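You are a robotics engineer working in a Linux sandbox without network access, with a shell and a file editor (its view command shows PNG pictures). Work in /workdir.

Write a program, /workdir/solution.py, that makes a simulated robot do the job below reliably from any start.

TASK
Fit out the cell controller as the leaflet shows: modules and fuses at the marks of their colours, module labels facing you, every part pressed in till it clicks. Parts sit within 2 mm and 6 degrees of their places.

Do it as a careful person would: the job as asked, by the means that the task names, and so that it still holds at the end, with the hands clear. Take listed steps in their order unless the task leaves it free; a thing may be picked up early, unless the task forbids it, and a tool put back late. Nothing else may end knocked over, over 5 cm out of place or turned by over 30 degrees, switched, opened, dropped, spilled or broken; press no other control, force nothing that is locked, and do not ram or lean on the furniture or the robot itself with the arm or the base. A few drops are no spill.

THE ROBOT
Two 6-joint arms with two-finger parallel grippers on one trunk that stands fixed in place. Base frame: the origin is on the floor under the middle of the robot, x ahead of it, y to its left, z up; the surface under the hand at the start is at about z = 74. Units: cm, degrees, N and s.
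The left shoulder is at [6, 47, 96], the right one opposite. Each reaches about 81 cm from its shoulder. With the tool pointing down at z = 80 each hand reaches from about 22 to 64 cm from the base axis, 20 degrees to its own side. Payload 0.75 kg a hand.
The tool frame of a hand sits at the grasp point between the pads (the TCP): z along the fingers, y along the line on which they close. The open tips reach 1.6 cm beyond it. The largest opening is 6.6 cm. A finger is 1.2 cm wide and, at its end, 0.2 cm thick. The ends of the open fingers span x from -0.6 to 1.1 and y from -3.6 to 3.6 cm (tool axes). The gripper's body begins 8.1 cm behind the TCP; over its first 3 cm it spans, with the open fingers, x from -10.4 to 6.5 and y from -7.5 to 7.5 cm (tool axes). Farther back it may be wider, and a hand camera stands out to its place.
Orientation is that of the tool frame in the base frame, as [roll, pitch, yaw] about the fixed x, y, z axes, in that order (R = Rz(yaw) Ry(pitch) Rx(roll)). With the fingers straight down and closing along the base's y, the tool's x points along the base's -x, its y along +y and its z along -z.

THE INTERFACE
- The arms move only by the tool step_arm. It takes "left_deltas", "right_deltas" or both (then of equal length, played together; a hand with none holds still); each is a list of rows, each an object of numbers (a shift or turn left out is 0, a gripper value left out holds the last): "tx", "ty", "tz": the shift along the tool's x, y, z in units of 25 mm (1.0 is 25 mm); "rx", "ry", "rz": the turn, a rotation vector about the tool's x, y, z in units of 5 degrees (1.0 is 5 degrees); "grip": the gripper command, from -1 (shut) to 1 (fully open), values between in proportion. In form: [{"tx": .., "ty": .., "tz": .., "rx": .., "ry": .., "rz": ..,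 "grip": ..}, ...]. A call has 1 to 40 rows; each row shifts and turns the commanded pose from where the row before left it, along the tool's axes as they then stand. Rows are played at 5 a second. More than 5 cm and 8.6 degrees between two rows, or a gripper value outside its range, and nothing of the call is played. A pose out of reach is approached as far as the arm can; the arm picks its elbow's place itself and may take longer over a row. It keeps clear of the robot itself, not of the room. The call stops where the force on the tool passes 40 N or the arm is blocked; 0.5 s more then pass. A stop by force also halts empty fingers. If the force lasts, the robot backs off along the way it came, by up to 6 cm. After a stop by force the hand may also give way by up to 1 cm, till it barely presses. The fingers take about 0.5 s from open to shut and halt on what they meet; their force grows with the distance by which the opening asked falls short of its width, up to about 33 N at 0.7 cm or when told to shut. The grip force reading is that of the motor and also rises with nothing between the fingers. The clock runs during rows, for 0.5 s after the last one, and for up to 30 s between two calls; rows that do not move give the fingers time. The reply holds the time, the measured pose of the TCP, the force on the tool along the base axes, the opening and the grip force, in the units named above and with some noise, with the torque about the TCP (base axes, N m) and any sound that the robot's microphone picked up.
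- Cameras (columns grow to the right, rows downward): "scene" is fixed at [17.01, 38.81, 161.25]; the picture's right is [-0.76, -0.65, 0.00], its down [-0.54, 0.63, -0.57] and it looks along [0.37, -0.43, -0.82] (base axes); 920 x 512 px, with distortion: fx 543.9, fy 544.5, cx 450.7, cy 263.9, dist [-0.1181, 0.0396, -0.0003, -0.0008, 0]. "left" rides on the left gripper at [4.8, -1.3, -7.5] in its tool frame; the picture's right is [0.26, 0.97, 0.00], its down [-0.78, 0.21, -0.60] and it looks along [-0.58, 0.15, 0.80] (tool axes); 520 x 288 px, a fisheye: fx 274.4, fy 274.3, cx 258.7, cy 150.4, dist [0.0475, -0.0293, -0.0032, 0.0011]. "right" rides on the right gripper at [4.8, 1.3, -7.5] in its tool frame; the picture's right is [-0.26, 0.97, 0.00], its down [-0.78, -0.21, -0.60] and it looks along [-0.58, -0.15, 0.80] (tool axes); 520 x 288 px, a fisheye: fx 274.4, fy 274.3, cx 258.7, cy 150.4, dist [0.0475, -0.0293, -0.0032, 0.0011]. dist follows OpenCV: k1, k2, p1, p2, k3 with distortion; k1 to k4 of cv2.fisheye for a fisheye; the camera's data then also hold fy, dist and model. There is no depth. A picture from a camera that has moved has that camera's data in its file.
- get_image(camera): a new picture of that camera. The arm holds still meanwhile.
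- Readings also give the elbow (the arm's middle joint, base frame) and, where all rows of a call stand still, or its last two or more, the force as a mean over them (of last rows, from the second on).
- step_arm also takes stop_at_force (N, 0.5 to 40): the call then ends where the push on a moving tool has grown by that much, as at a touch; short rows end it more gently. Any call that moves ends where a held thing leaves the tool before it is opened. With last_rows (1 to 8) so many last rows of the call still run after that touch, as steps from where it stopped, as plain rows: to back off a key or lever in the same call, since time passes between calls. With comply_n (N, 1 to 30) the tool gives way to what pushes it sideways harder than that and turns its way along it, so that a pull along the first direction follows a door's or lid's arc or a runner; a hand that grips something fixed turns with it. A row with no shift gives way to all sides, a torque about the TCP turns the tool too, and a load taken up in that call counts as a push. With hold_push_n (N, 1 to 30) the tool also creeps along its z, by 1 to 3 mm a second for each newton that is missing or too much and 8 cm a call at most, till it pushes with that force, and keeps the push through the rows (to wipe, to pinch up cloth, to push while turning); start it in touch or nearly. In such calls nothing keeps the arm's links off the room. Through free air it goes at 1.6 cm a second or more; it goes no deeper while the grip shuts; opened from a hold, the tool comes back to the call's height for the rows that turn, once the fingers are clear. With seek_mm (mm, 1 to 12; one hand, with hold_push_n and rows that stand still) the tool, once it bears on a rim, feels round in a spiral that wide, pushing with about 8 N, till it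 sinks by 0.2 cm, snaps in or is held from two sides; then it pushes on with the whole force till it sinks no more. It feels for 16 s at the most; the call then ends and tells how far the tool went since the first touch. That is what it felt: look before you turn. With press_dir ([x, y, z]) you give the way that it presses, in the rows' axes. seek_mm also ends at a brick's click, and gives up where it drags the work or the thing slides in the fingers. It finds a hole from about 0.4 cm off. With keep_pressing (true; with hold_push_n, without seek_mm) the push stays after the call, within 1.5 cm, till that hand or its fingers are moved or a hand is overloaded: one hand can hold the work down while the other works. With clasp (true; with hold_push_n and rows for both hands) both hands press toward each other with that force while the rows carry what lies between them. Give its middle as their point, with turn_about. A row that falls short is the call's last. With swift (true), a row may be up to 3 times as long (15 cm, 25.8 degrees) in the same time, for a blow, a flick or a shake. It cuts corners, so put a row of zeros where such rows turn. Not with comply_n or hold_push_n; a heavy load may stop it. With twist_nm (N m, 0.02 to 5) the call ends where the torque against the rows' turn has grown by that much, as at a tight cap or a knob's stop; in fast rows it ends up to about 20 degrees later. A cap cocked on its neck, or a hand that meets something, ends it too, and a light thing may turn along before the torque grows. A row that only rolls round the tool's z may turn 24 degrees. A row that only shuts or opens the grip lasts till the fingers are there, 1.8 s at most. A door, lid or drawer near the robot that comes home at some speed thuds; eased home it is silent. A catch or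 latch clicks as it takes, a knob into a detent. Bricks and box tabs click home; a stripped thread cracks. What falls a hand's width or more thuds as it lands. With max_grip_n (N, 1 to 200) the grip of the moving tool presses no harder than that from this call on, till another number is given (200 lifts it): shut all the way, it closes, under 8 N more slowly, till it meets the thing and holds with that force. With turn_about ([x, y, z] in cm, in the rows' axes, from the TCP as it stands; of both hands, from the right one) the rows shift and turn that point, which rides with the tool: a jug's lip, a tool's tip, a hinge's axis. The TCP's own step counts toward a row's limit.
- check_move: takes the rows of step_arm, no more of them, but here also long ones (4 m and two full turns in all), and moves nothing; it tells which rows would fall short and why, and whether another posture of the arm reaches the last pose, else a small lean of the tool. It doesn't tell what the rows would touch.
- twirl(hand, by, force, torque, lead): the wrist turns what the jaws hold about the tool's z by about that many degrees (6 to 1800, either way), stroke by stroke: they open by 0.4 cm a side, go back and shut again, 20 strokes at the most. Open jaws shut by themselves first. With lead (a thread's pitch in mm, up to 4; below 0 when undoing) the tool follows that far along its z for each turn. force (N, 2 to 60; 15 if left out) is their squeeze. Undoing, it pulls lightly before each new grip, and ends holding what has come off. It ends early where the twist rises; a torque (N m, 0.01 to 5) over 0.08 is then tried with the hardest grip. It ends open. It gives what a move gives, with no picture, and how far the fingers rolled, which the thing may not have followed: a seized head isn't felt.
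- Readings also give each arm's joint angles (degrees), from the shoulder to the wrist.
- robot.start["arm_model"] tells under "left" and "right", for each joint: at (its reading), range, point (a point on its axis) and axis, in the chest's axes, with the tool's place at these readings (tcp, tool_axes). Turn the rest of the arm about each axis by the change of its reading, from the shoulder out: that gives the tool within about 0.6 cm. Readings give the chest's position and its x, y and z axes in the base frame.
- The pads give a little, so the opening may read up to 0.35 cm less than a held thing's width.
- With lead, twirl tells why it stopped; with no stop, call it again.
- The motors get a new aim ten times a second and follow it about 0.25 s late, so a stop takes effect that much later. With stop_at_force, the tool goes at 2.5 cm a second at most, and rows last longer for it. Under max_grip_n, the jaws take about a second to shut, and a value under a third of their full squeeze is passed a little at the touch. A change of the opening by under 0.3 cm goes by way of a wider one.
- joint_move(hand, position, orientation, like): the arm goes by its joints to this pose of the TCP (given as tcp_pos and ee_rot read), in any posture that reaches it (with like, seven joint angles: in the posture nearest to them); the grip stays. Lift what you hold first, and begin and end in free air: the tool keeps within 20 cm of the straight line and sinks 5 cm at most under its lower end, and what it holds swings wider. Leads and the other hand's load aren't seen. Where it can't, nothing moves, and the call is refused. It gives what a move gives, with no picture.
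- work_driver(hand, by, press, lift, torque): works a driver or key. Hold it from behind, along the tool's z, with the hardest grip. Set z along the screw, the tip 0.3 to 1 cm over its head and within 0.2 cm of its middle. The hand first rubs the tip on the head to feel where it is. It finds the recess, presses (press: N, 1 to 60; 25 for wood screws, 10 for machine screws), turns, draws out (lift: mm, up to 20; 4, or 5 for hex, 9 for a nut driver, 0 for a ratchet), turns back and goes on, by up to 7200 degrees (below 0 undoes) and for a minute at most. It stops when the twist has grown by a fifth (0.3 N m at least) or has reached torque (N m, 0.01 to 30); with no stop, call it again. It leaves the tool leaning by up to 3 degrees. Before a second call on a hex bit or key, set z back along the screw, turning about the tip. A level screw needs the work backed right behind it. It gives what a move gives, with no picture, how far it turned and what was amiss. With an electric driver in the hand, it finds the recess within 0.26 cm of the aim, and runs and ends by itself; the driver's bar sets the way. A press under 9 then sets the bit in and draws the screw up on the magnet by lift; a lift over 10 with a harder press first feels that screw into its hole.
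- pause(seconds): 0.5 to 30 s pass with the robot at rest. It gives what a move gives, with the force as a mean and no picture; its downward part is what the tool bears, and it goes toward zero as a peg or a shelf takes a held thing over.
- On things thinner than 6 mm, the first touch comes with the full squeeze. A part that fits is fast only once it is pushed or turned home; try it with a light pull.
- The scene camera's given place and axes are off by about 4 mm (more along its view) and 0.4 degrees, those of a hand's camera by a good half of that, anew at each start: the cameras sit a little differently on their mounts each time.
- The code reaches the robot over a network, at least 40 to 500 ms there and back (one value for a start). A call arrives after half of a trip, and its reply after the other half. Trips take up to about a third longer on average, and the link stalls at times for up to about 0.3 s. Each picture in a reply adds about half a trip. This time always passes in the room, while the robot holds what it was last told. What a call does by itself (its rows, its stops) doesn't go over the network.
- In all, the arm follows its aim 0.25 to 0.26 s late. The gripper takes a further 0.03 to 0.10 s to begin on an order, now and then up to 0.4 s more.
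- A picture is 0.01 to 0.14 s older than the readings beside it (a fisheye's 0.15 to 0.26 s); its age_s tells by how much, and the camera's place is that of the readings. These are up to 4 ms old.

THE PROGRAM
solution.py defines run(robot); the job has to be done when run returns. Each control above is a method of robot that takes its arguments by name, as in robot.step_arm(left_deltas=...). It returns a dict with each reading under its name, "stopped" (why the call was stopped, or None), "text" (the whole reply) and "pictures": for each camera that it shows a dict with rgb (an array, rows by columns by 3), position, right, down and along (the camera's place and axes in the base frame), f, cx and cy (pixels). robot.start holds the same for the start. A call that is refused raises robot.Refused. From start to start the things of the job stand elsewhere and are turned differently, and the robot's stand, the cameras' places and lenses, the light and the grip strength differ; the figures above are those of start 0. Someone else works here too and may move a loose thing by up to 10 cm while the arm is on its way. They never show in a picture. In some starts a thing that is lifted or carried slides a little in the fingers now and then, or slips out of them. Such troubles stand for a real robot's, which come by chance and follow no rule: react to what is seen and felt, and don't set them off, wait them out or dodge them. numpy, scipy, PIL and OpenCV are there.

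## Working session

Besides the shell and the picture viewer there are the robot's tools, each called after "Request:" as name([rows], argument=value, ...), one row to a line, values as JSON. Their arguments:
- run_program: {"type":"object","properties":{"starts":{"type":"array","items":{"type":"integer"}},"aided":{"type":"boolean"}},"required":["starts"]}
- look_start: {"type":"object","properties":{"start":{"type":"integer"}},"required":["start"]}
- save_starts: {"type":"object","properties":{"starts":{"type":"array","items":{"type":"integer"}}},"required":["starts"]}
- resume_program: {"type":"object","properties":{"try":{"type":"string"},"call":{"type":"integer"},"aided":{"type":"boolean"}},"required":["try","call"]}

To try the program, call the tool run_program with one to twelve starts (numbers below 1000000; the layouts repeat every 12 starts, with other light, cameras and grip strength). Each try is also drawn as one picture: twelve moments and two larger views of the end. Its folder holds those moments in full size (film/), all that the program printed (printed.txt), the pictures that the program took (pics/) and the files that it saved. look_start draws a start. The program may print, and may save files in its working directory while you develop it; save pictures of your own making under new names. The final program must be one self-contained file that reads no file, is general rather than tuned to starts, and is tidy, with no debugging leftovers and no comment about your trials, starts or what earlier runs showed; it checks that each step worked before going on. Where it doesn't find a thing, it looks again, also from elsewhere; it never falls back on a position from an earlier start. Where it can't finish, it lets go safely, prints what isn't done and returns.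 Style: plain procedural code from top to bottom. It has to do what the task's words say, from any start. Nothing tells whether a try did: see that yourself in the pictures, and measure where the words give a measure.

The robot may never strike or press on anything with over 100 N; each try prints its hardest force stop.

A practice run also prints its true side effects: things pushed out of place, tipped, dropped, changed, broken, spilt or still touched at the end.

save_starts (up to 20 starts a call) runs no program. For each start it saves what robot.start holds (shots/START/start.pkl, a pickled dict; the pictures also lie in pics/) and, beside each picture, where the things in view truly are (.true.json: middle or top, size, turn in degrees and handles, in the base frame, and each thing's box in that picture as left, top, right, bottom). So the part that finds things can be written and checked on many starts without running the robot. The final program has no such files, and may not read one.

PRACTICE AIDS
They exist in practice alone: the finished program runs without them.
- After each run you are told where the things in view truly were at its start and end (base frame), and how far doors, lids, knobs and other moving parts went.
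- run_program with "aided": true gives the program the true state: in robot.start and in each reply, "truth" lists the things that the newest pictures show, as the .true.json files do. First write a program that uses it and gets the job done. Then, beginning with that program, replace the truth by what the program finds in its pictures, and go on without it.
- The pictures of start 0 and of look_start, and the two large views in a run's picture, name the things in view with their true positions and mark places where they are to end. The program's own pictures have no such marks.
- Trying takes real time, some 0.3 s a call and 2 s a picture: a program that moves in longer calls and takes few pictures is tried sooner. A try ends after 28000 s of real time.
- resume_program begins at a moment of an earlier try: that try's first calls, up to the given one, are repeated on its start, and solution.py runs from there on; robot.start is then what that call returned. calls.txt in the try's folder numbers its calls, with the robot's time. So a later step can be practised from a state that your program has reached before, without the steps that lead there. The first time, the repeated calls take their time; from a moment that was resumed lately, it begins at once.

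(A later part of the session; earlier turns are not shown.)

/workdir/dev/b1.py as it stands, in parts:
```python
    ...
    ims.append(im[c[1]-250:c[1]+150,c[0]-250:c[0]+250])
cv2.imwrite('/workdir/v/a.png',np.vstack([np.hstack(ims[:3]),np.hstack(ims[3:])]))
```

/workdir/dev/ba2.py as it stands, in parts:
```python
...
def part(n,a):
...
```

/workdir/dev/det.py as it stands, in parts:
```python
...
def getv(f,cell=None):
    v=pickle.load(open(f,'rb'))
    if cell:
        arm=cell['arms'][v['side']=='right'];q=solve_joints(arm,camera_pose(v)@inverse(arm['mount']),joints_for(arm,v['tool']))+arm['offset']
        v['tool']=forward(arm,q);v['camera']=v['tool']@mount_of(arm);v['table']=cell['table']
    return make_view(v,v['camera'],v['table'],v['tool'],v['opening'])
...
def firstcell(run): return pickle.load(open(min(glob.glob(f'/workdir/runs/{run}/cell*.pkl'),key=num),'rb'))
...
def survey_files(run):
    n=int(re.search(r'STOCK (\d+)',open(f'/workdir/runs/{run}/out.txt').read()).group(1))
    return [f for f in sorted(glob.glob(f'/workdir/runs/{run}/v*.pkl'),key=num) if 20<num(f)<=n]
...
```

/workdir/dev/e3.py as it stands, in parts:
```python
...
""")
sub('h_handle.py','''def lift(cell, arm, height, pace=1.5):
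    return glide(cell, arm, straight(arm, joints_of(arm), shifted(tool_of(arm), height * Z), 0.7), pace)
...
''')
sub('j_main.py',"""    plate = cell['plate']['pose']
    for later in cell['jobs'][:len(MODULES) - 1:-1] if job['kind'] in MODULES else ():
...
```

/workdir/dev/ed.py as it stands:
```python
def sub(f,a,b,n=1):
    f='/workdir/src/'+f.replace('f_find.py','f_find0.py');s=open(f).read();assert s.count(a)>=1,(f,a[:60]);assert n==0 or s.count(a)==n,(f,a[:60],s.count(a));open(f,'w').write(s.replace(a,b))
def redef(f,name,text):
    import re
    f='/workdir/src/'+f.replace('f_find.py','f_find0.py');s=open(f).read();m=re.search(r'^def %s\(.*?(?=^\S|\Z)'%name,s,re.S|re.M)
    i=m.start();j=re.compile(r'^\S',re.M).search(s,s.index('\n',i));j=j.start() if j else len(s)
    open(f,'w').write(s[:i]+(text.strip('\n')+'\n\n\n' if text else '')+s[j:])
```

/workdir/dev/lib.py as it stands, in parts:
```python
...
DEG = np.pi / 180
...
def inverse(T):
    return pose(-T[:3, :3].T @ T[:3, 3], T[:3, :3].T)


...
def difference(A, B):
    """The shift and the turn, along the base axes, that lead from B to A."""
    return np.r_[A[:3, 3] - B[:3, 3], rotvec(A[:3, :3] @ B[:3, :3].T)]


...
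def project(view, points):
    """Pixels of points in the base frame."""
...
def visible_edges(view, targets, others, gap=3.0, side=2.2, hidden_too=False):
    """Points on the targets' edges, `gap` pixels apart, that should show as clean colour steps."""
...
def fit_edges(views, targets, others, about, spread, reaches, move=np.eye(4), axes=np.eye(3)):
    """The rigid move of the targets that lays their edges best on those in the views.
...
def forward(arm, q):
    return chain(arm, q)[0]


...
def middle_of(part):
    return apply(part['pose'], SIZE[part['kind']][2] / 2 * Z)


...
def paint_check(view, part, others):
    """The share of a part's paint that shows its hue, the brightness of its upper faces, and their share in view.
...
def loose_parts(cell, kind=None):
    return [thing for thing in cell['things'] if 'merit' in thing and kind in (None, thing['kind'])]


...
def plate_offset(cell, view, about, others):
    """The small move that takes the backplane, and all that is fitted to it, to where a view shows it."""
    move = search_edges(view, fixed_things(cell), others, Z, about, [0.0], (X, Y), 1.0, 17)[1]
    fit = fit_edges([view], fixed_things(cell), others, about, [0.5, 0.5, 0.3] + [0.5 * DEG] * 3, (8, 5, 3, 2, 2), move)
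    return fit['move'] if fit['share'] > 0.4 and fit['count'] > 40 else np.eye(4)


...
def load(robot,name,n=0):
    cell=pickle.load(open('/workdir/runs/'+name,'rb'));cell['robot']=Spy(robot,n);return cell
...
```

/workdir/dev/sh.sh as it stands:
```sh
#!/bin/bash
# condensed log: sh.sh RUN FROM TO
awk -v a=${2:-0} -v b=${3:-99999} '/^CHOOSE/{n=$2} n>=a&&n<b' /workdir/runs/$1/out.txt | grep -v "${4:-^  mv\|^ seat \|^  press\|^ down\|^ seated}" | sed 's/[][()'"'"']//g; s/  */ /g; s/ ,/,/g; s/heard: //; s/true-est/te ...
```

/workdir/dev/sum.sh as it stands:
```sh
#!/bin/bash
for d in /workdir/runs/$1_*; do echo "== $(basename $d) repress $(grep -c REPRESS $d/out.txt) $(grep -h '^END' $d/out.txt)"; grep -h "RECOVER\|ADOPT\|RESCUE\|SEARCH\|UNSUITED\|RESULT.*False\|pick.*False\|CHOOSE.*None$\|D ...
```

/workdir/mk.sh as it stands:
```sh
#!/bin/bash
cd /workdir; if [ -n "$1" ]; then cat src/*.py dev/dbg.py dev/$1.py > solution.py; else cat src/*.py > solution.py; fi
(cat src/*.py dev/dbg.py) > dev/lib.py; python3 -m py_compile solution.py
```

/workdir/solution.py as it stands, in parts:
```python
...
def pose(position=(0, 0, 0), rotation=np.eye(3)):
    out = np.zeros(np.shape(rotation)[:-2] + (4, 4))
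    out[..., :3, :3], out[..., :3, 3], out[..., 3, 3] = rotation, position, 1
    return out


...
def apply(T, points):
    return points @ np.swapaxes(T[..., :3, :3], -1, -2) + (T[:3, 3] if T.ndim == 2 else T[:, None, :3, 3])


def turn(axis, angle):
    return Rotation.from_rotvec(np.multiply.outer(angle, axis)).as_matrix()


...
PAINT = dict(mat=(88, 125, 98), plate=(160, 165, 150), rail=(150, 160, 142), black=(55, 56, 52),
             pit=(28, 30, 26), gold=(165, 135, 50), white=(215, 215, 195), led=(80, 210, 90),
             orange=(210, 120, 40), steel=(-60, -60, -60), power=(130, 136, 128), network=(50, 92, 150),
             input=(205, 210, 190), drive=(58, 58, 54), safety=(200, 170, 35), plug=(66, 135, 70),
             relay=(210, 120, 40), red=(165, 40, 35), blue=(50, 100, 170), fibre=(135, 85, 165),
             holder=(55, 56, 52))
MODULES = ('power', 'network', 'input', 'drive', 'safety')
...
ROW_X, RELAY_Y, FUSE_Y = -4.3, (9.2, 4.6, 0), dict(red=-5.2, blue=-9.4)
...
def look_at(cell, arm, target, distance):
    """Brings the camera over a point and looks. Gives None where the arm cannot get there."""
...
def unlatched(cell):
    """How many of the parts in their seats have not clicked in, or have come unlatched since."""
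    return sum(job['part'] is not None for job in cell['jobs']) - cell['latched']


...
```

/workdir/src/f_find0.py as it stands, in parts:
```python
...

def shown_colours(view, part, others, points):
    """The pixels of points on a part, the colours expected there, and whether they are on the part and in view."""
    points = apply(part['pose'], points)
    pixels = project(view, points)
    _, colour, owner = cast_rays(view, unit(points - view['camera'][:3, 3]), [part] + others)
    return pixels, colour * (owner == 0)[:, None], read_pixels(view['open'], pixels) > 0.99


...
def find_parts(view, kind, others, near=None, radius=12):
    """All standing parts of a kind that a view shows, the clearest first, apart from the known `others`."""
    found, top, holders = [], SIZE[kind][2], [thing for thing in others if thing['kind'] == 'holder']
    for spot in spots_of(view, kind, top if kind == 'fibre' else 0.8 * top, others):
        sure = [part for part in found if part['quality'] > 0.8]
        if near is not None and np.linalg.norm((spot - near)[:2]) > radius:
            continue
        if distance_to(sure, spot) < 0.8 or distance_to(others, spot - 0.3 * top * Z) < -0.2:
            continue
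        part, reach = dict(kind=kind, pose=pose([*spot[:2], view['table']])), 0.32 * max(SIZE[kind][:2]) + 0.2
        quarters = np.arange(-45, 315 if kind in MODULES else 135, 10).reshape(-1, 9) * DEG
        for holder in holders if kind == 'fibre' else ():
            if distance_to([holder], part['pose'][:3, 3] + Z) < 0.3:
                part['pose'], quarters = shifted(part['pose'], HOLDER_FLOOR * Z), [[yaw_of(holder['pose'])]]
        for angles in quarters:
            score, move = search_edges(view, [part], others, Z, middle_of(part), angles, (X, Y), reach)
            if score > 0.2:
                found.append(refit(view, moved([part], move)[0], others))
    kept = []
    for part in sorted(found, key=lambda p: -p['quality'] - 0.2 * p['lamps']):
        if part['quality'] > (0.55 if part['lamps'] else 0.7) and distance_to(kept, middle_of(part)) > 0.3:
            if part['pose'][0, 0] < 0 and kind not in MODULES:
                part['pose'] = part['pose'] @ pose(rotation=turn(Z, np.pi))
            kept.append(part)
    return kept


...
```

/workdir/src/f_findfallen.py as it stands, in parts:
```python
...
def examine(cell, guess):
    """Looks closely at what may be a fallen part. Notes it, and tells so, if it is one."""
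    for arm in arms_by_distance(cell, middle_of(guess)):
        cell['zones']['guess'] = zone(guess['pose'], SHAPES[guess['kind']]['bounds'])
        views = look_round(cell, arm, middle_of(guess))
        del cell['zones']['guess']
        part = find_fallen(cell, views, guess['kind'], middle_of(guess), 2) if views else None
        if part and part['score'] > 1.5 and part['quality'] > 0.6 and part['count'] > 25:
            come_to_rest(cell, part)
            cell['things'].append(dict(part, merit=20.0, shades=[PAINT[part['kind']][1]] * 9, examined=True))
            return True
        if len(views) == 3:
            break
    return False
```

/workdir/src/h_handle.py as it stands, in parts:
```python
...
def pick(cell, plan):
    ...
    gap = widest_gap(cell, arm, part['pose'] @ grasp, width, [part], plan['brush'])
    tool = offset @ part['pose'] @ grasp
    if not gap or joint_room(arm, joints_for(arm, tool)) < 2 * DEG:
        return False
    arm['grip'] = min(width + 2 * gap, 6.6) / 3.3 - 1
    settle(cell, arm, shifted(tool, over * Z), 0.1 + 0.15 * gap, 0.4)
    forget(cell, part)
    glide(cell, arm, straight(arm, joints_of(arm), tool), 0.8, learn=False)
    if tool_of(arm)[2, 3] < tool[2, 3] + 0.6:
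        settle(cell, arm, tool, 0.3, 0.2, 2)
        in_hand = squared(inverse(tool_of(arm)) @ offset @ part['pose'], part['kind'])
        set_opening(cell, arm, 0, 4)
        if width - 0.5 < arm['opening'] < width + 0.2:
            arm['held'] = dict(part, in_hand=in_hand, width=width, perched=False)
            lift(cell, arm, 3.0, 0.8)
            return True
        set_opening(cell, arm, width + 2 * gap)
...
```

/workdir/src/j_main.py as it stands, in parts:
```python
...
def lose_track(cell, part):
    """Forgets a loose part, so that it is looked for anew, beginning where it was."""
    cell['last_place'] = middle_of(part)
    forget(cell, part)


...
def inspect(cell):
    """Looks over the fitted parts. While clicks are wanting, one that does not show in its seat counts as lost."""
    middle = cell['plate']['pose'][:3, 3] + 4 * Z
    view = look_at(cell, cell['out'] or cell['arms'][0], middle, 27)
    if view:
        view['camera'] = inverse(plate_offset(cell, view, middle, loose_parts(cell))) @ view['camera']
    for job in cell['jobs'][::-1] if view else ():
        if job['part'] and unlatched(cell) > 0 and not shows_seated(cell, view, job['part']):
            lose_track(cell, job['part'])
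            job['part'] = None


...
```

Request:
run_program(starts=[79,80,81,82,83,84,85,86])

```text
start 79: the program ran to its end; ended at 1514 s after 689 calls; force stops 0; side effects: none; picture: runs/030_start79/film.png
truly, at the start (base frame, cm): power module middle [43.2, 1.5, 77.0], turned -76.0 degrees; terminal plug middle [48.8, -21.2, 75.3], turned -84.0 degrees; network module middle [52.1, 21.0, 77.0], turned -111.0 degrees; input module middle [37.4, 15.4, 77.0], turned -76.0 degrees; terminal plug middle [49.1, -25.9, 75.3], turned -99.0 degrees; drive module middle [53.8, 13.7, 77.0], turned -109.0 degrees; terminal plug middle [42.6, -33.9, 75.3], turned -58.0 degrees; safety module middle [59.9, 24.0, 77.0], turned -110.0 degrees; terminal plug middle [45.6, -43.2, 75.3], turned -103.0 degrees; fibre transceiver middle [66.1, 17.4, 77.0], turned -85.0 degrees; fibre transceiver middle [66.5, 13.4, 77.0], turned -85.0 degrees; relay middle [43.6, -25.3, 76.0], turned -111.0 degrees; relay middle [55.9, -21.3, 76.0], turned -107.0 degrees; relay middle [58.9, -29.2, 76.0], turned -74.0 degrees; plug-in fuse middle [52.9, -30.6, 75.3], turned -70.0 degrees; plug-in fuse middle [71.3, -32.9, 75.3], turned -101.0 degrees
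truly, at the end (base frame, cm): power module middle [58.9, 3.2, 78.4], turned -90.0 degrees; terminal plug middle [59.3, 3.2, 81.9], turned -90.0 degrees; network module middle [58.9, -1.4, 78.4], turned -90.0 degrees; input module middle [58.9, -6.0, 78.4], turned -90.0 degrees; terminal plug middle [59.3, -6.0, 81.9], turned -90.0 degrees; drive module middle [58.9, -10.6, 78.4], turned -90.0 degrees; terminal plug middle [59.3, -10.6, 81.9], turned -90.0 degrees; safety module middle [58.9, -15.2, 78.4], turned -90.0 degrees; terminal plug middle [59.3, -15.2, 81.9], turned -90.0 degrees; fibre transceiver middle [60.6, -1.4, 80.9], turned -90.0 degrees; fibre transceiver middle [58.0, -1.4, 80.9], turned -90.0 degrees; relay middle [51.1, 3.3, 77.6], turned -90.0 degrees; relay middle [51.1, -1.4, 77.6], turned -90.0 degrees; relay middle [51.1, -5.9, 77.6], turned -90.0 degrees; plug-in fuse middle [51.1, -11.1, 76.9], turned -90.0 degrees; plug-in fuse middle [51.1, -15.4, 76.8], turned -90.0 degrees

start 80: the program ran to its end; ended at 1410 s after 645 calls; force stops 0; side effects: none; picture: runs/030_start80/film.png
truly, at the start (base frame, cm): power module middle [40.6, 13.7, 77.0], turned -103.0 degrees; terminal plug middle [40.2, -12.7, 75.3], turned -92.0 degrees; network module middle [48.9, 18.0, 77.0], turned -99.0 degrees; input module middle [46.1, 26.8, 77.0], turned -72.0 degrees; terminal plug middle [39.7, -21.9, 75.3], turned -115.0 degrees; drive module middle [50.7, 12.0, 77.0], turned -82.0 degrees; terminal plug middle [40.4, -34.3, 75.3], turned -62.0 degrees; safety module middle [59.4, 21.7, 77.0], turned -91.0 degrees; terminal plug middle [51.1, -43.8, 75.3], turned -66.0 degrees; fibre transceiver middle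 [66.2, 20.2, 77.0], turned -88.0 degrees; fibre transceiver middle [66.3, 16.2, 77.0], turned -88.0 degrees; relay middle [55.8, -23.0, 76.0], turned -109.0 degrees; relay middle [62.6, -21.3, 76.0], turned -61.0 degrees; relay middle [68.4, -30.7, 76.0], turned -92.0 degrees; plug-in fuse middle [61.0, -26.4, 75.3], turned -119.0 degrees; plug-in fuse middle [54.2, -33.9, 75.3], turned -72.0 degrees
truly, at the end (base frame, cm): power module middle [58.9, 3.2, 78.4], turned -90.0 degrees; terminal plug middle [59.3, -6.0, 81.9], turned -90.0 degrees; network module middle [58.9, -1.4, 78.4], turned -90.0 degrees; input module middle [58.9, -6.0, 78.4], turned -90.0 degrees; terminal plug middle [59.3, 3.2, 81.9], turned -90.0 degrees; drive module middle [58.9, -10.6, 78.4], turned -90.0 degrees; terminal plug middle [59.3, -10.6, 81.9], turned -90.0 degrees; safety module middle [58.9, -15.2, 78.4], turned -90.0 degrees; terminal plug middle [59.3, -15.2, 81.9], turned -90.0 degrees; fibre transceiver middle [60.6, -1.4, 80.9], turned -90.0 degrees; fibre transceiver middle [58.0, -1.4, 80.9], turned -90.0 degrees; relay middle [51.1, -1.4, 77.6], turned -91.0 degrees; relay middle [51.1, -6.0, 77.6], turned -90.0 degrees; relay middle [51.1, 3.2, 77.5], turned -90.0 degrees; plug-in fuse middle [51.1, -11.2, 76.9], turned -90.0 degrees; plug-in fuse middle [51.1, -15.4, 76.9], turned -90.0 degrees

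start 81: the program ran to its end; ended at 1320 s after 656 calls; force stops 0; side effects: none; picture: runs/030_start81/film.png
truly, at the start (base frame, cm): power module middle [38.2, 6.4, 77.0], turned -98.0 degrees; terminal plug middle [48.9, -25.5, 75.3], turned -94.0 degrees; network module middle [41.4, 21.1, 77.0], turned -58.0 degrees; input module middle [39.7, 12.8, 77.0], turned -91.0 degrees; terminal plug middle [38.1, -21.1, 75.3], turned -111.0 degrees; drive module middle [54.0, 11.5, 77.0], turned -121.0 degrees; terminal plug middle [39.8, -32.9, 75.3], turned -112.0 degrees; safety module middle [57.8, 23.2, 77.0], turned -91.0 degrees; terminal plug middle [43.7, -40.9, 75.3], turned -60.0 degrees; fibre transceiver middle [65.8, 23.6, 77.0], turned -88.0 degrees; fibre transceiver middle [66.0, 19.6, 77.0], turned -88.0 degrees; relay middle [43.9, -23.2, 76.0], turned -103.0 degrees; relay middle [54.3, -24.5, 76.0], turned -69.0 degrees; relay middle [54.9, -31.8, 76.0], turned -96.0 degrees; plug-in fuse middle [63.5, -22.6, 75.3], turned -81.0 degrees; plug-in fuse middle [60.2, -31.9, 75.3], turned -107.0 degrees
truly, at the end (base frame, cm): power module middle [58.9, 3.2, 78.4], turned -90.0 degrees; terminal plug middle [59.3, 3.2, 81.9], turned -90.0 degrees; network module middle [58.9, -1.4, 78.4], turned -90.0 degrees; input module middle [58.9, -6.0, 78.4], turned -90.0 degrees; terminal plug middle [59.3, -6.0, 81.9], turned -89.0 degrees; drive module middle [58.9, -10.6, 78.4], turned -90.0 degrees; terminal plug middle [59.3, -10.6, 81.9], turned -90.0 degrees; safety module middle [58.9, -15.2, 78.4], turned -90.0 degrees; terminal plug middle [59.3, -15.2, 81.9], turned -90.0 degrees; fibre transceiver middle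 [60.6, -1.4, 80.9], turned -90.0 degrees; fibre transceiver middle [58.0, -1.4, 80.9], turned -90.0 degrees; relay middle [51.1, -1.4, 77.6], turned 90.0 degrees; relay middle [51.1, 3.2, 77.6], turned -89.0 degrees; relay middle [51.1, -6.0, 77.6], turned -90.0 degrees; plug-in fuse middle [51.1, -11.2, 76.9], turned -90.0 degrees; plug-in fuse middle [51.1, -15.4, 76.8], turned -90.0 degrees

start 82: the program ran to its end; ended at 1345 s after 647 calls; force stops 0; side effects: none; picture: runs/030_start82/film.png
truly, at the start (base frame, cm): power module middle [39.6, 5.4, 77.0], turned -65.0 degrees; terminal plug middle [55.1, -29.4, 75.3], turned -76.0 degrees; network module middle [47.8, 20.5, 77.0], turned -77.0 degrees; input module middle [40.1, 20.6, 77.0], turned -93.0 degrees; terminal plug middle [41.5, -23.7, 75.3], turned -71.0 degrees; drive module middle [47.4, 10.5, 77.0], turned -79.0 degrees; terminal plug middle [39.3, -32.5, 75.3], turned -91.0 degrees; safety module middle [61.7, 13.6, 77.0], turned -123.0 degrees; terminal plug middle [44.9, -37.0, 75.3], turned -77.0 degrees; fibre transceiver middle [68.8, 24.5, 77.0], turned -91.0 degrees; fibre transceiver middle [68.7, 20.5, 77.0], turned -91.0 degrees; relay middle [45.0, -17.4, 76.0], turned -124.0 degrees; relay middle [58.8, -23.8, 76.0], turned -102.0 degrees; relay middle [58.8, -35.0, 76.0], turned -110.0 degrees; plug-in fuse middle [66.4, -16.9, 75.3], turned -92.0 degrees; plug-in fuse middle [64.9, -26.8, 75.3], turned -122.0 degrees
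truly, at the end (base frame, cm): power module middle [58.9, 3.2, 78.4], turned -90.0 degrees; terminal plug middle [59.3, 3.2, 81.9], turned -90.0 degrees; network module middle [58.9, -1.4, 78.4], turned -90.0 degrees; input module middle [58.9, -6.0, 78.4], turned -90.0 degrees; terminal plug middle [59.3, -10.6, 81.9], turned -90.0 degrees; drive module middle [58.9, -10.6, 78.4], turned -90.0 degrees; terminal plug middle [59.3, -6.0, 81.9], turned -90.0 degrees; safety module middle [58.9, -15.2, 78.4], turned -90.0 degrees; terminal plug middle [59.3, -15.2, 81.9], turned -90.0 degrees; fibre transceiver middle [60.6, -1.4, 80.9], turned -90.0 degrees; fibre transceiver middle [58.0, -1.4, 80.9], turned -88.0 degrees; relay middle [51.1, 3.1, 77.6], turned -90.0 degrees; relay middle [51.1, -6.0, 77.6], turned -90.0 degrees; relay middle [51.1, -1.4, 77.6], turned -90.0 degrees; plug-in fuse middle [51.1, -11.2, 76.9], turned -90.0 degrees; plug-in fuse middle [51.1, -15.4, 76.9], turned -89.0 degrees

start 83: the program ran to its end; ended at 1608 s after 670 calls; force stops 0; side effects: none; picture: runs/030_start83/film.png
truly, at the start (base frame, cm): power module middle [41.6, 12.0, 77.0], turned -113.0 degrees; terminal plug middle [48.6, -22.3, 75.3], turned -79.0 degrees; network module middle [49.0, 21.9, 77.0], turned -82.0 degrees; input module middle [58.6, 25.1, 77.0], turned -72.0 degrees; terminal plug middle [57.7, -32.1, 75.3], turned -76.0 degrees; drive module middle [52.8, 12.8, 77.0], turned -115.0 degrees; terminal plug middle [38.3, -23.3, 75.3], turned -70.0 degrees; safety module middle [58.9, 19.1, 77.0], turned -103.0 degrees; terminal plug middle [49.8, -36.3, 75.3], turned -67.0 degrees; fibre transceiver middle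 [69.9, 23.6, 77.0], turned -116.0 degrees; fibre transceiver middle [68.1, 20.0, 77.0], turned -116.0 degrees; relay middle [65.4, -17.4, 76.0], turned -58.0 degrees; relay middle [57.4, -23.0, 76.0], turned -104.0 degrees; relay middle [56.8, -38.1, 76.0], turned -111.0 degrees; plug-in fuse middle [52.6, -26.4, 75.3], turned -111.0 degrees; plug-in fuse middle [66.2, -22.4, 75.3], turned -102.0 degrees
truly, at the end (base frame, cm): power module middle [58.9, 3.2, 78.4], turned -90.0 degrees; terminal plug middle [59.3, 3.2, 81.9], turned -90.0 degrees; network module middle [58.9, -1.4, 78.4], turned -90.0 degrees; input module middle [58.9, -6.0, 78.4], turned -90.0 degrees; terminal plug middle [59.3, -15.2, 81.9], turned -90.0 degrees; drive module middle [58.9, -10.6, 78.4], turned -90.0 degrees; terminal plug middle [59.3, -6.0, 81.9], turned -90.0 degrees; safety module middle [58.9, -15.2, 78.4], turned -90.0 degrees; terminal plug middle [59.3, -10.6, 81.9], turned -90.0 degrees; fibre transceiver middle [58.0, -1.4, 80.9], turned -90.0 degrees; fibre transceiver middle [60.6, -1.4, 80.9], turned -90.0 degrees; relay middle [51.1, 3.2, 77.6], turned -90.0 degrees; relay middle [51.1, -6.0, 77.6], turned -90.0 degrees; relay middle [51.1, -1.4, 77.6], turned -90.0 degrees; plug-in fuse middle [51.1, -11.2, 76.8], turned -90.0 degrees; plug-in fuse middle [51.1, -15.4, 76.8], turned -90.0 degrees

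start 84: the program ran to its end; ended at 1371 s after 645 calls; force stops 0; side effects: none; picture: runs/030_start84/film.png
truly, at the start (base frame, cm): power module middle [43.0, 12.4, 77.0], turned -119.0 degrees; terminal plug middle [41.1, -21.5, 75.3], turned -103.0 degrees; network module middle [42.2, 18.8, 77.0], turned -74.0 degrees; input module middle [42.5, 25.5, 77.0], turned -64.0 degrees; terminal plug middle [42.3, -26.0, 75.3], turned -67.0 degrees; drive module middle [52.2, 10.9, 77.0], turned -57.0 degrees; terminal plug middle [46.7, -31.1, 75.3], turned -103.0 degrees; safety module middle [57.9, 18.6, 77.0], turned -106.0 degrees; terminal plug middle [40.4, -36.9, 75.3], turned -53.0 degrees; fibre transceiver middle [66.2, 22.0, 77.0], turned -89.0 degrees; fibre transceiver middle [66.3, 18.0, 77.0], turned -89.0 degrees; relay middle [44.9, -12.9, 76.0], turned -91.0 degrees; relay middle [56.3, -25.5, 76.0], turned -62.0 degrees; relay middle [59.4, -35.6, 76.0], turned -95.0 degrees; plug-in fuse middle [68.8, -22.4, 75.3], turned -101.0 degrees; plug-in fuse middle [53.8, -36.4, 75.3], turned -104.0 degrees
truly, at the end (base frame, cm): power module middle [58.9, 3.2, 78.4], turned -90.0 degrees; terminal plug middle [59.3, -6.0, 81.9], turned -90.0 degrees; network module middle [58.9, -1.4, 78.4], turned -90.0 degrees; input module middle [58.9, -6.0, 78.4], turned -90.0 degrees; terminal plug middle [59.3, -15.2, 81.9], turned -90.0 degrees; drive module middle [58.9, -10.6, 78.4], turned -90.0 degrees; terminal plug middle [59.3, 3.2, 81.9], turned -89.0 degrees; safety module middle [58.9, -15.2, 78.4], turned -90.0 degrees; terminal plug middle [59.3, -10.6, 81.9], turned -90.0 degrees; fibre transceiver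 middle [60.6, -1.4, 80.9], turned -89.0 degrees; fibre transceiver middle [58.0, -1.4, 80.9], turned -89.0 degrees; relay middle [51.1, -1.4, 77.6], turned -89.0 degrees; relay middle [51.1, -6.0, 77.6], turned -90.0 degrees; relay middle [51.1, 3.2, 77.6], turned -90.0 degrees; plug-in fuse middle [51.1, -11.2, 76.9], turned -90.0 degrees; plug-in fuse middle [51.1, -15.4, 76.8], turned -90.0 degrees

start 85: the program ran to its end; ended at 1487 s after 693 calls; force stops 0; side effects: none; picture: runs/030_start85/film.png
truly, at the start (base frame, cm): power module middle [37.5, 5.6, 77.0], turned -103.0 degrees; terminal plug middle [44.5, -19.7, 75.3], turned -77.0 degrees; network module middle [43.7, 18.5, 77.0], turned -118.0 degrees; input module middle [50.8, 26.0, 77.0], turned -108.0 degrees; terminal plug middle [59.2, -21.6, 75.3], turned -103.0 degrees; drive module middle [48.7, 10.3, 77.0], turned -74.0 degrees; terminal plug middle [42.2, -33.4, 75.3], turned -84.0 degrees; safety module middle [59.5, 20.4, 77.0], turned -84.0 degrees; terminal plug middle [53.2, -43.3, 75.3], turned -81.0 degrees; fibre transceiver middle [67.5, 20.2, 77.0], turned -74.0 degrees; fibre transceiver middle [68.6, 16.3, 77.0], turned -74.0 degrees; relay middle [44.7, -14.5, 76.0], turned -58.0 degrees; relay middle [58.9, -28.7, 76.0], turned -95.0 degrees; relay middle [43.8, -29.2, 76.0], turned -101.0 degrees; plug-in fuse middle [64.9, -25.9, 75.3], turned -93.0 degrees; plug-in fuse middle [59.6, -34.1, 75.3], turned -105.0 degrees
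truly, at the end (base frame, cm): power module middle [58.9, 3.2, 78.4], turned -90.0 degrees; terminal plug middle [59.3, -10.6, 81.9], turned -90.0 degrees; network module middle [58.9, -1.4, 78.4], turned -90.0 degrees; input module middle [58.9, -6.0, 78.4], turned -90.0 degrees; terminal plug middle [59.3, -15.2, 81.9], turned -90.0 degrees; drive module middle [58.9, -10.6, 78.4], turned -90.0 degrees; terminal plug middle [59.3, -6.0, 81.9], turned -90.0 degrees; safety module middle [58.9, -15.2, 78.4], turned -90.0 degrees; terminal plug middle [59.3, 3.2, 81.9], turned -90.0 degrees; fibre transceiver middle [60.6, -1.4, 80.9], turned -90.0 degrees; fibre transceiver middle [58.0, -1.4, 80.9], turned -89.0 degrees; relay middle [51.1, -6.0, 77.6], turned -90.0 degrees; relay middle [51.1, -1.4, 77.5], turned -90.0 degrees; relay middle [51.1, 3.2, 77.6], turned -90.0 degrees; plug-in fuse middle [51.1, -11.2, 76.9], turned -90.0 degrees; plug-in fuse middle [51.1, -15.4, 76.8], turned -90.0 degrees

start 86: the program ran to its end; ended at 1408 s after 614 calls; force stops 0; side effects: none; picture: runs/030_start86/film.png
truly, at the start (base frame, cm): power module middle [44.3, 2.0, 77.0], turned -78.0 degrees; terminal plug middle [55.8, -24.3, 75.3], turned -87.0 degrees; network module middle [50.1, 19.7, 77.0], turned -85.0 degrees; input module middle [52.4, 25.6, 77.0], turned -103.0 degrees; terminal plug middle [40.4, -29.9, 75.3], turned -92.0 degrees; drive module middle [49.6, 10.0, 77.0], turned -113.0 degrees; terminal plug middle [54.8, -39.3, 75.3], turned -75.0 degrees; safety module middle [60.8, 12.5, 77.0], turned -83.0 degrees; terminal plug middle [40.7, -37.0, 75.3], turned -61.0 degrees; fibre transceiver middle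 [69.7, 21.1, 77.0], turned -86.0 degrees; fibre transceiver middle [70.0, 17.1, 77.0], turned -86.0 degrees; relay middle [45.3, -10.5, 76.0], turned -112.0 degrees; relay middle [44.9, -19.6, 76.0], turned -110.0 degrees; relay middle [61.0, -39.6, 76.0], turned -69.0 degrees; plug-in fuse middle [49.5, -27.8, 75.3], turned -105.0 degrees; plug-in fuse middle [63.4, -23.0, 75.3], turned -99.0 degrees
truly, at the end (base frame, cm): power module middle [58.9, 3.2, 78.4], turned -90.0 degrees; terminal plug middle [59.3, 3.2, 81.9], turned -90.0 degrees; network module middle [58.9, -1.4, 78.4], turned -90.0 degrees; input module middle [58.9, -6.0, 78.4], turned -90.0 degrees; terminal plug middle [59.3, -6.0, 81.9], turned -91.0 degrees; drive module middle [58.9, -10.6, 78.4], turned -90.0 degrees; terminal plug middle [59.3, -15.2, 81.9], turned -90.0 degrees; safety module middle [58.9, -15.2, 78.4], turned -90.0 degrees; terminal plug middle [59.3, -10.6, 81.9], turned -90.0 degrees; fibre transceiver middle [60.6, -1.4, 80.9], turned -90.0 degrees; fibre transceiver middle [58.0, -1.4, 80.9], turned -90.0 degrees; relay middle [51.1, 3.2, 77.6], turned -91.0 degrees; relay middle [51.1, -1.4, 77.6], turned -90.0 degrees; relay middle [51.1, -6.0, 77.6], turned -90.0 degrees; plug-in fuse middle [51.1, -11.2, 76.9], turned -90.0 degrees; plug-in fuse middle [51.1, -15.4, 76.8], turned -90.0 degrees
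```

```bash
cd /workdir; W=70 dev/sum.sh 030; grep -n "relay" runs/030_start81/out.txt | cut -c1-260 | sed 's/[][()'"'"']//g; s/  */ /g; s/ ,/,/g' | head -20; cat runs/030_*/printed.txt
```

```text
== 030_start79 repress 11 END 689 1514.2 [] 0
 pick 227 False 4.99 False|SEARCH 239 drive 20 False 53.49, 13.81, 73.92, -0., 0., 1., 0.93| pick 424 False 4.72 False| pick 426 False 4.72 False|
== 030_start80 repress 9 END 645 1409.6 [] 0

== 030_start81 repress 10 END 656 1320.4 [] 0
 pick 279 False 4.43 False| pick 532 False 5.16 False|SEARCH 544 relay 17 False 54.17, -32., 74.3, 0., -0., 1., 0.97, 41.87,|
== 030_start82 repress 9 END 647 1344.6 [] 0

== 030_start83 repress 12 END 670 1607.6 [] 0

== 030_start84 repress 10 END 645 1370.6 [] 0

== 030_start85 repress 12 END 693 1486.5 [] 0

== 030_start86 repress 10 END 614 1407.3 [] 0

1:STOCK 83 49 54.71 -6.3 74.28 0.91, -0.34, 0.02, -3.46, 1.4, -4.04, -0.75, -0.25, 0.12, 0.94, 2.84, 1.79 blue 59.6 -32.2 -17 q0.98 n31; drive 53.3 11.1 -31 q0.93 n99; fibre 65.4 23.1 3 q0.87 n17; fibre 65.4 19.0 1 q0.85 n15; holder 65.5 2
273:CHOOSE 507 1002.7 19:57 relay 1 0.2 relay, right, True, 40, 2.71, 1., 0.7, 0., 0., 2.6, 53.38, -24.81, 74.19, 50.42, 2.91, 75.88, 3.1
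289:RESULT relay 1 True snap 0
290:CHOOSE 530 1050.0 19:58 relay 2 0.1 relay, right, True, 20, 2.14, 1., 1., 0., 0., 2.6, 43.05, -23.45, 74.31, 50.41, -1.69, 75.88, 0.5
294:SEARCH 544 relay 17 False 54.17, -32., 74.3, 0., -0., 1., 0.97, 41.87, -14., 74.28, -0., -0., 1., 0.97
295:CHOOSE 544 1088.1 19:58 relay 2 0.2 relay, right, True, 20, 2.14, 1., 1., 0., 0., 2.6, 41.87, -14., 74.28, 50.41, -1.69, 75.88, 0.5
312:RESULT relay 2 True snap 0
313:CHOOSE 568 1145.7 19:59 relay 3 0.1 relay, right, True, 10, 2.14, 1., 1., 0., 0., 2.6, 54.17, -32., 74.3, 50.41, -6.29, 75.88, 0.1
331:RESULT relay 3 True snap 0
```

```bash
cd /workdir; W=200 dev/sh.sh 030_start81 507 580;  W=200 dev/sh.sh 030_start79 220 245; W=200 dev/sh.sh 030_start79 420 430;  W=200 dev/sh.sh 030_start81 277 282; head -1 runs/030_start81/out.txt | tr ';' '\n' | grep relay
```

```text
CHOOSE 507 1002.7 19:57 relay 1 0.2 relay, right, True, 40, 2.71, 1., 0.7, 0., 0., 2.6, 53.38, -24.81, 74.19, 50.42, 2.91, 75.88, 3.1
 spot 509 True 53.54 -24.81 74.26 21.1 0.1
 pick 514 True 2.67 -0. 0.1 2.52
 hold 516 0.87 0.09 -0.24 0.03 0.39 -0.13 -0.66 
 hold 519 0.87 0.08 0.07 0.14 0.19 -0.09 -0.29 
 # 527 snap
RESULT relay 1 True snap 0
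CHOOSE 530 1050.0 19:58 relay 2 0.1 relay, right, True, 20, 2.14, 1., 1., 0., 0., 2.6, 43.05, -23.45, 74.31, 50.41, -1.69, 75.88, 0.5
 spot 532 False 43.05 -23.45 74.31 -13.8 0.0
 pick 532 False 5.16 False
 examine 544 True 7 guess 41.88 -14. 76.27 32.1 1.0 41.87, -14., 76.3, -0., -0., 1., 36.3, 0.97, np.False_, 
SEARCH 544 relay 17 False 54.17, -32., 74.3, 0., -0., 1., 0.97, 41.87, -14., 74.28, -0., -0., 1., 0.97
CHOOSE 544 1088.1 19:58 relay 2 0.2 relay, right, True, 20, 2.14, 1., 1., 0., 0., 2.6, 41.87, -14., 74.28, 50.41, -1.69, 75.88, 0.5
 spot 546 True 41.94 -13.98 74.39 166.0 0.0
 pick 551 True 2.08 -0.02 -0. 2.51
 hold 553 0.8 1.91 -0.22 -1.3 0.06 -0.47 -0.45 
 hold 556 0.9 0.37 0.13 -1.09 -0.47 -0.95 -0.26 
 # 565 snap
RESULT relay 2 True snap 0
CHOOSE 568 1145.7 19:59 relay 3 0.1 relay, right, True, 10, 2.14, 1., 1., 0., 0., 2.6, 54.17, -32., 74.3, 50.41, -6.29, 75.88, 0.1
 spot 570 True 54.03 -32.07 74.25 -5.6 0.0
 pick 574 True 2.08 -0.11 0. 2.51
 hold 576 0.7 -0.96 -0.3 0.98 -0.13 1.11 0.05 
 hold 579 0.87 1.01 0.82 -0.84 0.63 -2.77 -0.26 
 # 589 snap
RESULT relay 3 True snap 0
CHOOSE 221 470.3 19:50 drive module 0.5 drive, left, False, 0, 2.98, 1., 1., 0., 0., 4.8, 53.3, 13.84, 73.86, 34.09, -2.85, 73.92, 8.7
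 spot 224 True 53.54 13.87 73.95 -19.2 0.1
 pick 227 False 4.99 False
 examine 239 True 9 guess 53.48 13.82 77. 20.6 0.91 53.49, 13.81, 76.93, -0., 0., 1., 38.4, 0.93, np.False_, 
SEARCH 239 drive 20 False 53.49, 13.81, 73.92, -0., 0., 1., 0.93
CHOOSE 239 521.7 19:51 drive module 0.5 drive, left, False, 0, 2.98, 1., 1., 0., 0., 4.8, 53.49, 13.81, 73.92, 34.09, -2.85, 73.92, 8.7
 spot 241 True 53.51 13.86 73.92 -19.2 0.1
 pick 244 True 2.94 0.08 -0. 4.89
 hold 246 0.63 0.44 -0.03 0.01 0.06 0.47 0.13 
CHOOSE 421 923.2 19:56 plug of the power module 0.4 plug, left, True, 45, 1.74, 1., 1., 0., 0., 1.95, 38.22, -2.76, 73.92, 59.02, 3.3, 80.54, 1.6
 spot 424 False 38.22 -2.76 73.92 0.0 0.1
 pick 424 False 4.72 False
CHOOSE 424 933.8 19:56 plug of the power module 0.4 plug, left, True, 45, 1.74, 1., 1., 0., 0., 1.95, 39.94, -2.83, 74.03, 59.02, 3.3, 80.54, 1.6
 spot 426 False 39.94 -2.83 74.03 0.3 0.1
 pick 426 False 4.72 False
CHOOSE 426 936.4 19:56 plug of the power module 0.7 plug, left, True, 45, 1.74, 1., 1., 0., 0., 1.95, 43.46, -2.51, 74.01, 59.02, 3.3, 80.54, 1.6
 spot 428 True 43.42 -2.42 74.05 0.8 0.0
 pick 432 True 1.67 -0.05 0. 1.94
 hold 434 0.96 -0.57 -0.59 -0. 0.07 1.5 -0.17 
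 hold 437 0.96 -0.05 0.01 0.01 0.02 0.13 -0.02 
 # 441 pop
 # 442 snap
RESULT plug of the power module True pop, snap 1
 # 452 snap
REPRESS 453 power module snap 0
CHOOSE 279 561.7 19:51 rear transceiver 0.4 fibre, right, True, 50, 1.4, 0.3, 1., 0., 0., 4.3, 33.4, -9.18, 74.23, 59.93, -1.7, 80.55, 6.9
 spot 281 True 33.45 -9.29 74.2 -44.7 0.0
 pick 287 True 1.35 0.1 -0. 4.33
 hold 289 0.95 0.05 0.28 -0. 0.21 -0.53 0.16 
 hold 292 0.97 -0.15 0.04 0.25 0.17 0.03 0.03 
 hold 302 0.97 0.09 0.04 -0.04 -0. -0.06 0.11 
 # 307 pop
RESULT rear transceiver True pop 2
 # 318 snap
REPRESS 319 rear transceiver snap 1
 # 327 snap
REPRESS 328 network module snap 0
 relay 53.6 -24.6 25 q0.97 n53
 relay 54.3 -31.9 -6 q0.97 n45
 relay 43.0 -23.4 -14 q0.97 n53
```

```bash
cd /workdir/dev; export OMP_NUM_THREADS=1; cat > g5.py <<'E'
from lib import *
import glob,re
def glides(run):
    f=open(f'/workdir/runs/{run}/glides.pkl','rb');G=[]
    while True:
        try: G.append(pickle.load(f))
        except EOFError: return G
Z0=[]
for d in sorted(glob.glob('/workdir/runs/025_*')+glob.glob('/workdir/runs/029_*')+glob.glob('/workdir/runs/030_*')):
    run=d.split('/')[-1];cell=pickle.load(open(d+'/end.pkl','rb'));G=glides(run)
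    for i,g in enumerate(G):
        if g['pace']==0.8 and not g['learn'] and not g['held']:
            arm=cell['arms'][g['side']=='right'];a,b,c=(forward(arm,g[k]+arm['offset']) for k in('start','goal','end'))
            if b[2,3]<a[2,3]-.5:
                m=difference(c,b)[:3];Z0.append(m)
                if m[2]>.45: print(run,g['n'],g['side'],'descent',round(a[2,3]-b[2,3],1),'miss',m.round(2),'at',b[:3,3].round(0),'qerr',((g['end']-g['goal'])/DEG).round(1),'q',(g['goal']/DEG).round(0))
Z0=np.array(Z0);print(len(Z0),np.percentile(Z0[:,2],[0,5,50,95,99,100]))
E
python3 g5.py
```

```text
025_start47 309 left descent 2.0 miss [0.09 0.02 0.5 ] at [69. 24. 80.] qerr [ 0.1 -0.4 -0.2 -0.2  0.4 -0. ] q [-19.  59.  49.  -6.  42.   6.]
029_start73 607 right descent 1.8 miss [ 0.26 -0.01  0.61] at [ 64. -26.  77.] qerr [-0.  -0.3 -0.6 -0.3  0.4  0.2] q [  23.   60.   49.  -10.   58. -150.]
030_start79 225 left descent 2.3 miss [ 0.19 -0.05  0.6 ] at [54. 14. 80.] qerr [ 0.  -0.4 -0.4  0.1  0.3 -0.2] q [-35.  60.  42.  -1.  77. -13.]
030_start80 510 right descent 2.8 miss [ 0.26 -0.04  0.45] at [ 69. -30.  77.] qerr [-0.1 -0.4  0.1 -0.2 -0.6  0.2] q [  17.   59.   52.  -11.   48. -155.]
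565 [-0.71 -0.34 -0.05  0.23  0.34  0.61]
```

```bash
cd /workdir/dev; export OMP_NUM_THREADS=1 OPENBLAS_NUM_THREADS=1; cat > i1.py <<'E'
from det import *
def stats(cell,view,part):
    others=[t for t in cell['things'] if t is not part]
    fit=fit_edges([view],[part],others,middle_of(part),[0.05]*3+[0.5*DEG]*3,(3,2))
    return fit['share'],len(visible_edges(view,[part],others)['points']),paint_check(view,part,others)[0]
R=[];A=[];ims=[]
for d in sorted(glob.glob('/workdir/runs/030_*')):
    f=glob.glob(d+'/insp*.pkl')[0];cell=pickle.load(open(f,'rb'));view=getv(f.replace('insp','v'));mid=cell['plate']['pose'][:3,3]+4*Z
    view['camera']=inverse(plate_offset(cell,view,mid,[]))@view['camera']
    R.append([stats(cell,view,j['part']) for j in cell['jobs']]);ims.append(view['rgb'][:,:,::-1])
    c0=firstcell(d.split('/')[-1])
    for vf in survey_files(d.split('/')[-1]):
        v=getv(vf,c0);p=project(v,mid[None]-3*Z)[0]
        if 150<p[0]<370 and 40<p[1]<170:
            v['camera']=inverse(plate_offset(c0,v,mid,loose_parts(c0)))@v['camera']
            A.append([stats(c0,v,dict(kind=j['kind'],pose=c0['plate']['pose']@j['seat'])) for j in c0['jobs']])
R=np.array(R);A=np.array(A);print(len(A))
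for i,j in enumerate(cell['jobs']): print(j['name'][:22].ljust(22),'present share min/med',R[:,i,0].min().round(2),np.median(R[:,i,0]).round(2),'n',R[:,i,1].min(),'paint',R[:,i,2].min().round(2),'| absent',np.percentile(A[:,i,0],[50,100]),np.percentile(A[:,i,2],[50,100]))
cv2.imwrite('/workdir/v/a.png',np.vstack([np.hstack(ims[i:i+3]) for i in (0,3)]))
E
rm -f ../v/a.png; python3 i1.py
```

```text
10
power module           present share min/med 0.81 0.88 n 20.0 paint 0.84 | absent [0.1  0.17] [0.7  0.75]
network module         present share min/med 0.65 0.72 n 53.0 paint 0.56 | absent [0.03 0.12] [0.29 0.33]
input module           present share min/med 0.81 0.89 n 63.0 paint 0.87 | absent [0.12 0.15] [0.54 0.66]
drive module           present share min/med 0.98 1.0 n 45.0 paint 0.64 | absent [0.09 0.16] [0.21 0.83]
safety module          present share min/med 0.73 0.97 n 47.0 paint 0.87 | absent [0.08 0.17] [0.41 0.76]
rear transceiver       present share min/med 0.74 0.9 n 25.0 paint 1.0 | absent [0.12 0.39] [0. 0.]
front transceiver      present share min/med 0.81 0.91 n 26.0 paint 1.0 | absent [0.3  0.45] [0. 0.]
plug of the power modu present share min/med 0.92 0.95 n 59.0 paint 0.94 | absent [0.03 0.13] [0.   0.35]
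plug of the input modu present share min/med 0.98 1.0 n 83.0 paint 0.95 | absent [0.07 0.09] [0. 0.]
plug of the drive modu present share min/med 0.94 0.99 n 86.0 paint 1.0 | absent [0.04 0.23] [0. 0.]
plug of the safety mod present share min/med 0.98 0.99 n 85.0 paint 0.81 | absent [0.08 0.3 ] [0.   0.11]
relay 1                present share min/med 0.45 0.93 n 11.0 paint 0.98 | absent [0.03 0.06] [0. 0.]
relay 2                present share min/med 0.82 1.0 n 26.0 paint 0.56 | absent [0.09 0.18] [0. 0.]
relay 3                present share min/med 0.78 0.89 n 52.0 paint 0.58 | absent [0.12 0.18] [0. 0.]
red fuse               present share min/med 0.0 0.0 n 6.0 paint 0.99 | absent [0.03 0.12] [0. 0.]
blue fuse              present share min/med 0.0 0.0 n 0.0 paint 0.0 | absent [0.34 0.39] [0.   0.02]
```

View /workdir/v/a.png

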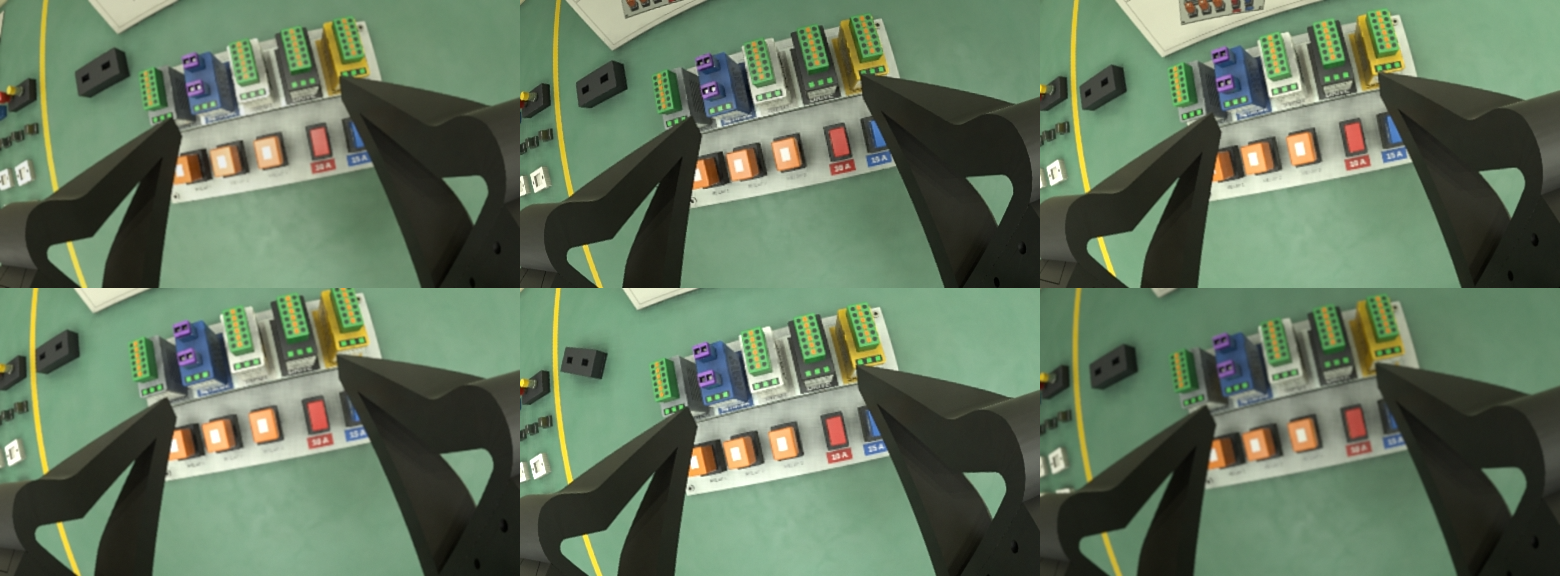

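```bash
cd /workdir; cat > dev/e4.py <<'E'
from ed import *
redef('j_main.py','shows_seated','')
redef('j_main.py','inspect','''
def is_missing(cell, view, part):
    """Whether a view shows that a part is not where it was fitted."""
    others = [thing for thing in cell['things'] if thing is not part]
    paint, _, in_view = paint_check(view, part, others)
    fit = fit_edges([view], [part], others, middle_of(part), [0.05] * 3 + [0.5 * DEG] * 3, (3, 2))
    return in_view > 0.7 and (paint < 0.15 or 0 < fit['share'] < 0.33)


def inspect(cell):
    """Looks over both rows of parts. While clicks are wanting, one that does not show in its seat counts as lost."""
    for spot in apply(cell['plate']['pose'], np.array([[0, 0, 6], [ROW_X - 3, 0, 2]])):
        view = look_at(cell, cell['out'] or cell['arms'][0], spot, 28)
        if view is None:
            continue
        view['camera'] = inverse(plate_offset(cell, view, spot, loose_parts(cell))) @ view['camera']
        for job in cell['jobs'][::-1]:
            if job['part'] and unlatched(cell) > 0 and is_missing(cell, view, job['part']):
                lose_track(cell, job['part'])
                job['part'] = None
''')
sub('h_handle.py',"< tool[2, 3] + 0.6:","< tool[2, 3] + 0.8:")
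sub('f_find0.py',"""            if part['pose'][0, 0] < 0 and kind not in MODULES:
                part['pose'] = part['pose'] @ pose(rotation=turn(Z, np.pi))
            kept.append(part)
""","""            kept.append(facing_front(part))
""")
sub('f_find0.py',"""def shown_colours(""",'''def facing_front(part):
    """A part that looks alike from both ends is taken as lying nearest to the way that it is to sit."""
    backward = part['kind'] not in MODULES and part['pose'][0, 0] < 0
    return dict(part, pose=part['pose'] @ pose(rotation=turn(Z, np.pi * backward)))


def shown_colours(''')
sub('f_findfallen.py',"""            cell['things'].append(dict(part, merit=20.0, shades=[PAINT[part['kind']][1]] * 9, examined=True))
""","""            part.update(merit=20.0, shades=[PAINT[part['kind']][1]] * 9, examined=True)
            cell['things'].append(facing_front(part))
""")
E
cd dev; python3 e4.py; cd ..; ./mk.sh; awk 'length>120{print FILENAME": "FNR}' solution.py; sed -n '/^def is_missing/,/^def withdraw/p' solution.py
```

```text
def is_missing(cell, view, part):
    """Whether a view shows that a part is not where it was fitted."""
    others = [thing for thing in cell['things'] if thing is not part]
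    paint, _, in_view = paint_check(view, part, others)
    fit = fit_edges([view], [part], others, middle_of(part), [0.05] * 3 + [0.5 * DEG] * 3, (3, 2))
    return in_view > 0.7 and (paint < 0.15 or 0 < fit['share'] < 0.33)


def inspect(cell):
    """Looks over both rows of parts. While clicks are wanting, one that does not show in its seat counts as lost."""
    for spot in apply(cell['plate']['pose'], np.array([[0, 0, 6], [ROW_X - 3, 0, 2]])):
        view = look_at(cell, cell['out'] or cell['arms'][0], spot, 28)
        if view is None:
            continue
        view['camera'] = inverse(plate_offset(cell, view, spot, loose_parts(cell))) @ view['camera']
        for job in cell['jobs'][::-1]:
            if job['part'] and unlatched(cell) > 0 and is_missing(cell, view, job['part']):
                lose_track(cell, job['part'])
                job['part'] = None


def work(cell):
    """Fits the parts in the leaflet's order, presses all home, and comes back to those that did not go in."""
    for _ in range(3):
        for job in cell['jobs']:
            hosts = [other['part'] for other in cell['jobs'] if other['kind'] == job['host']]
            if job['part'] is None and all(hosts):
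                fit_part(cell, job)
        try:
            recover(cell)
            secure(cell, 0, 15)
            inspect(cell)
            if all(job['part'] for job in cell['jobs']) and unlatched(cell) <= 0:
                return
        except (RuntimeError, cell['robot'].Refused) as error:
            print('while checking:', error)
            cell['stopped'] = True


def withdraw(cell):
```

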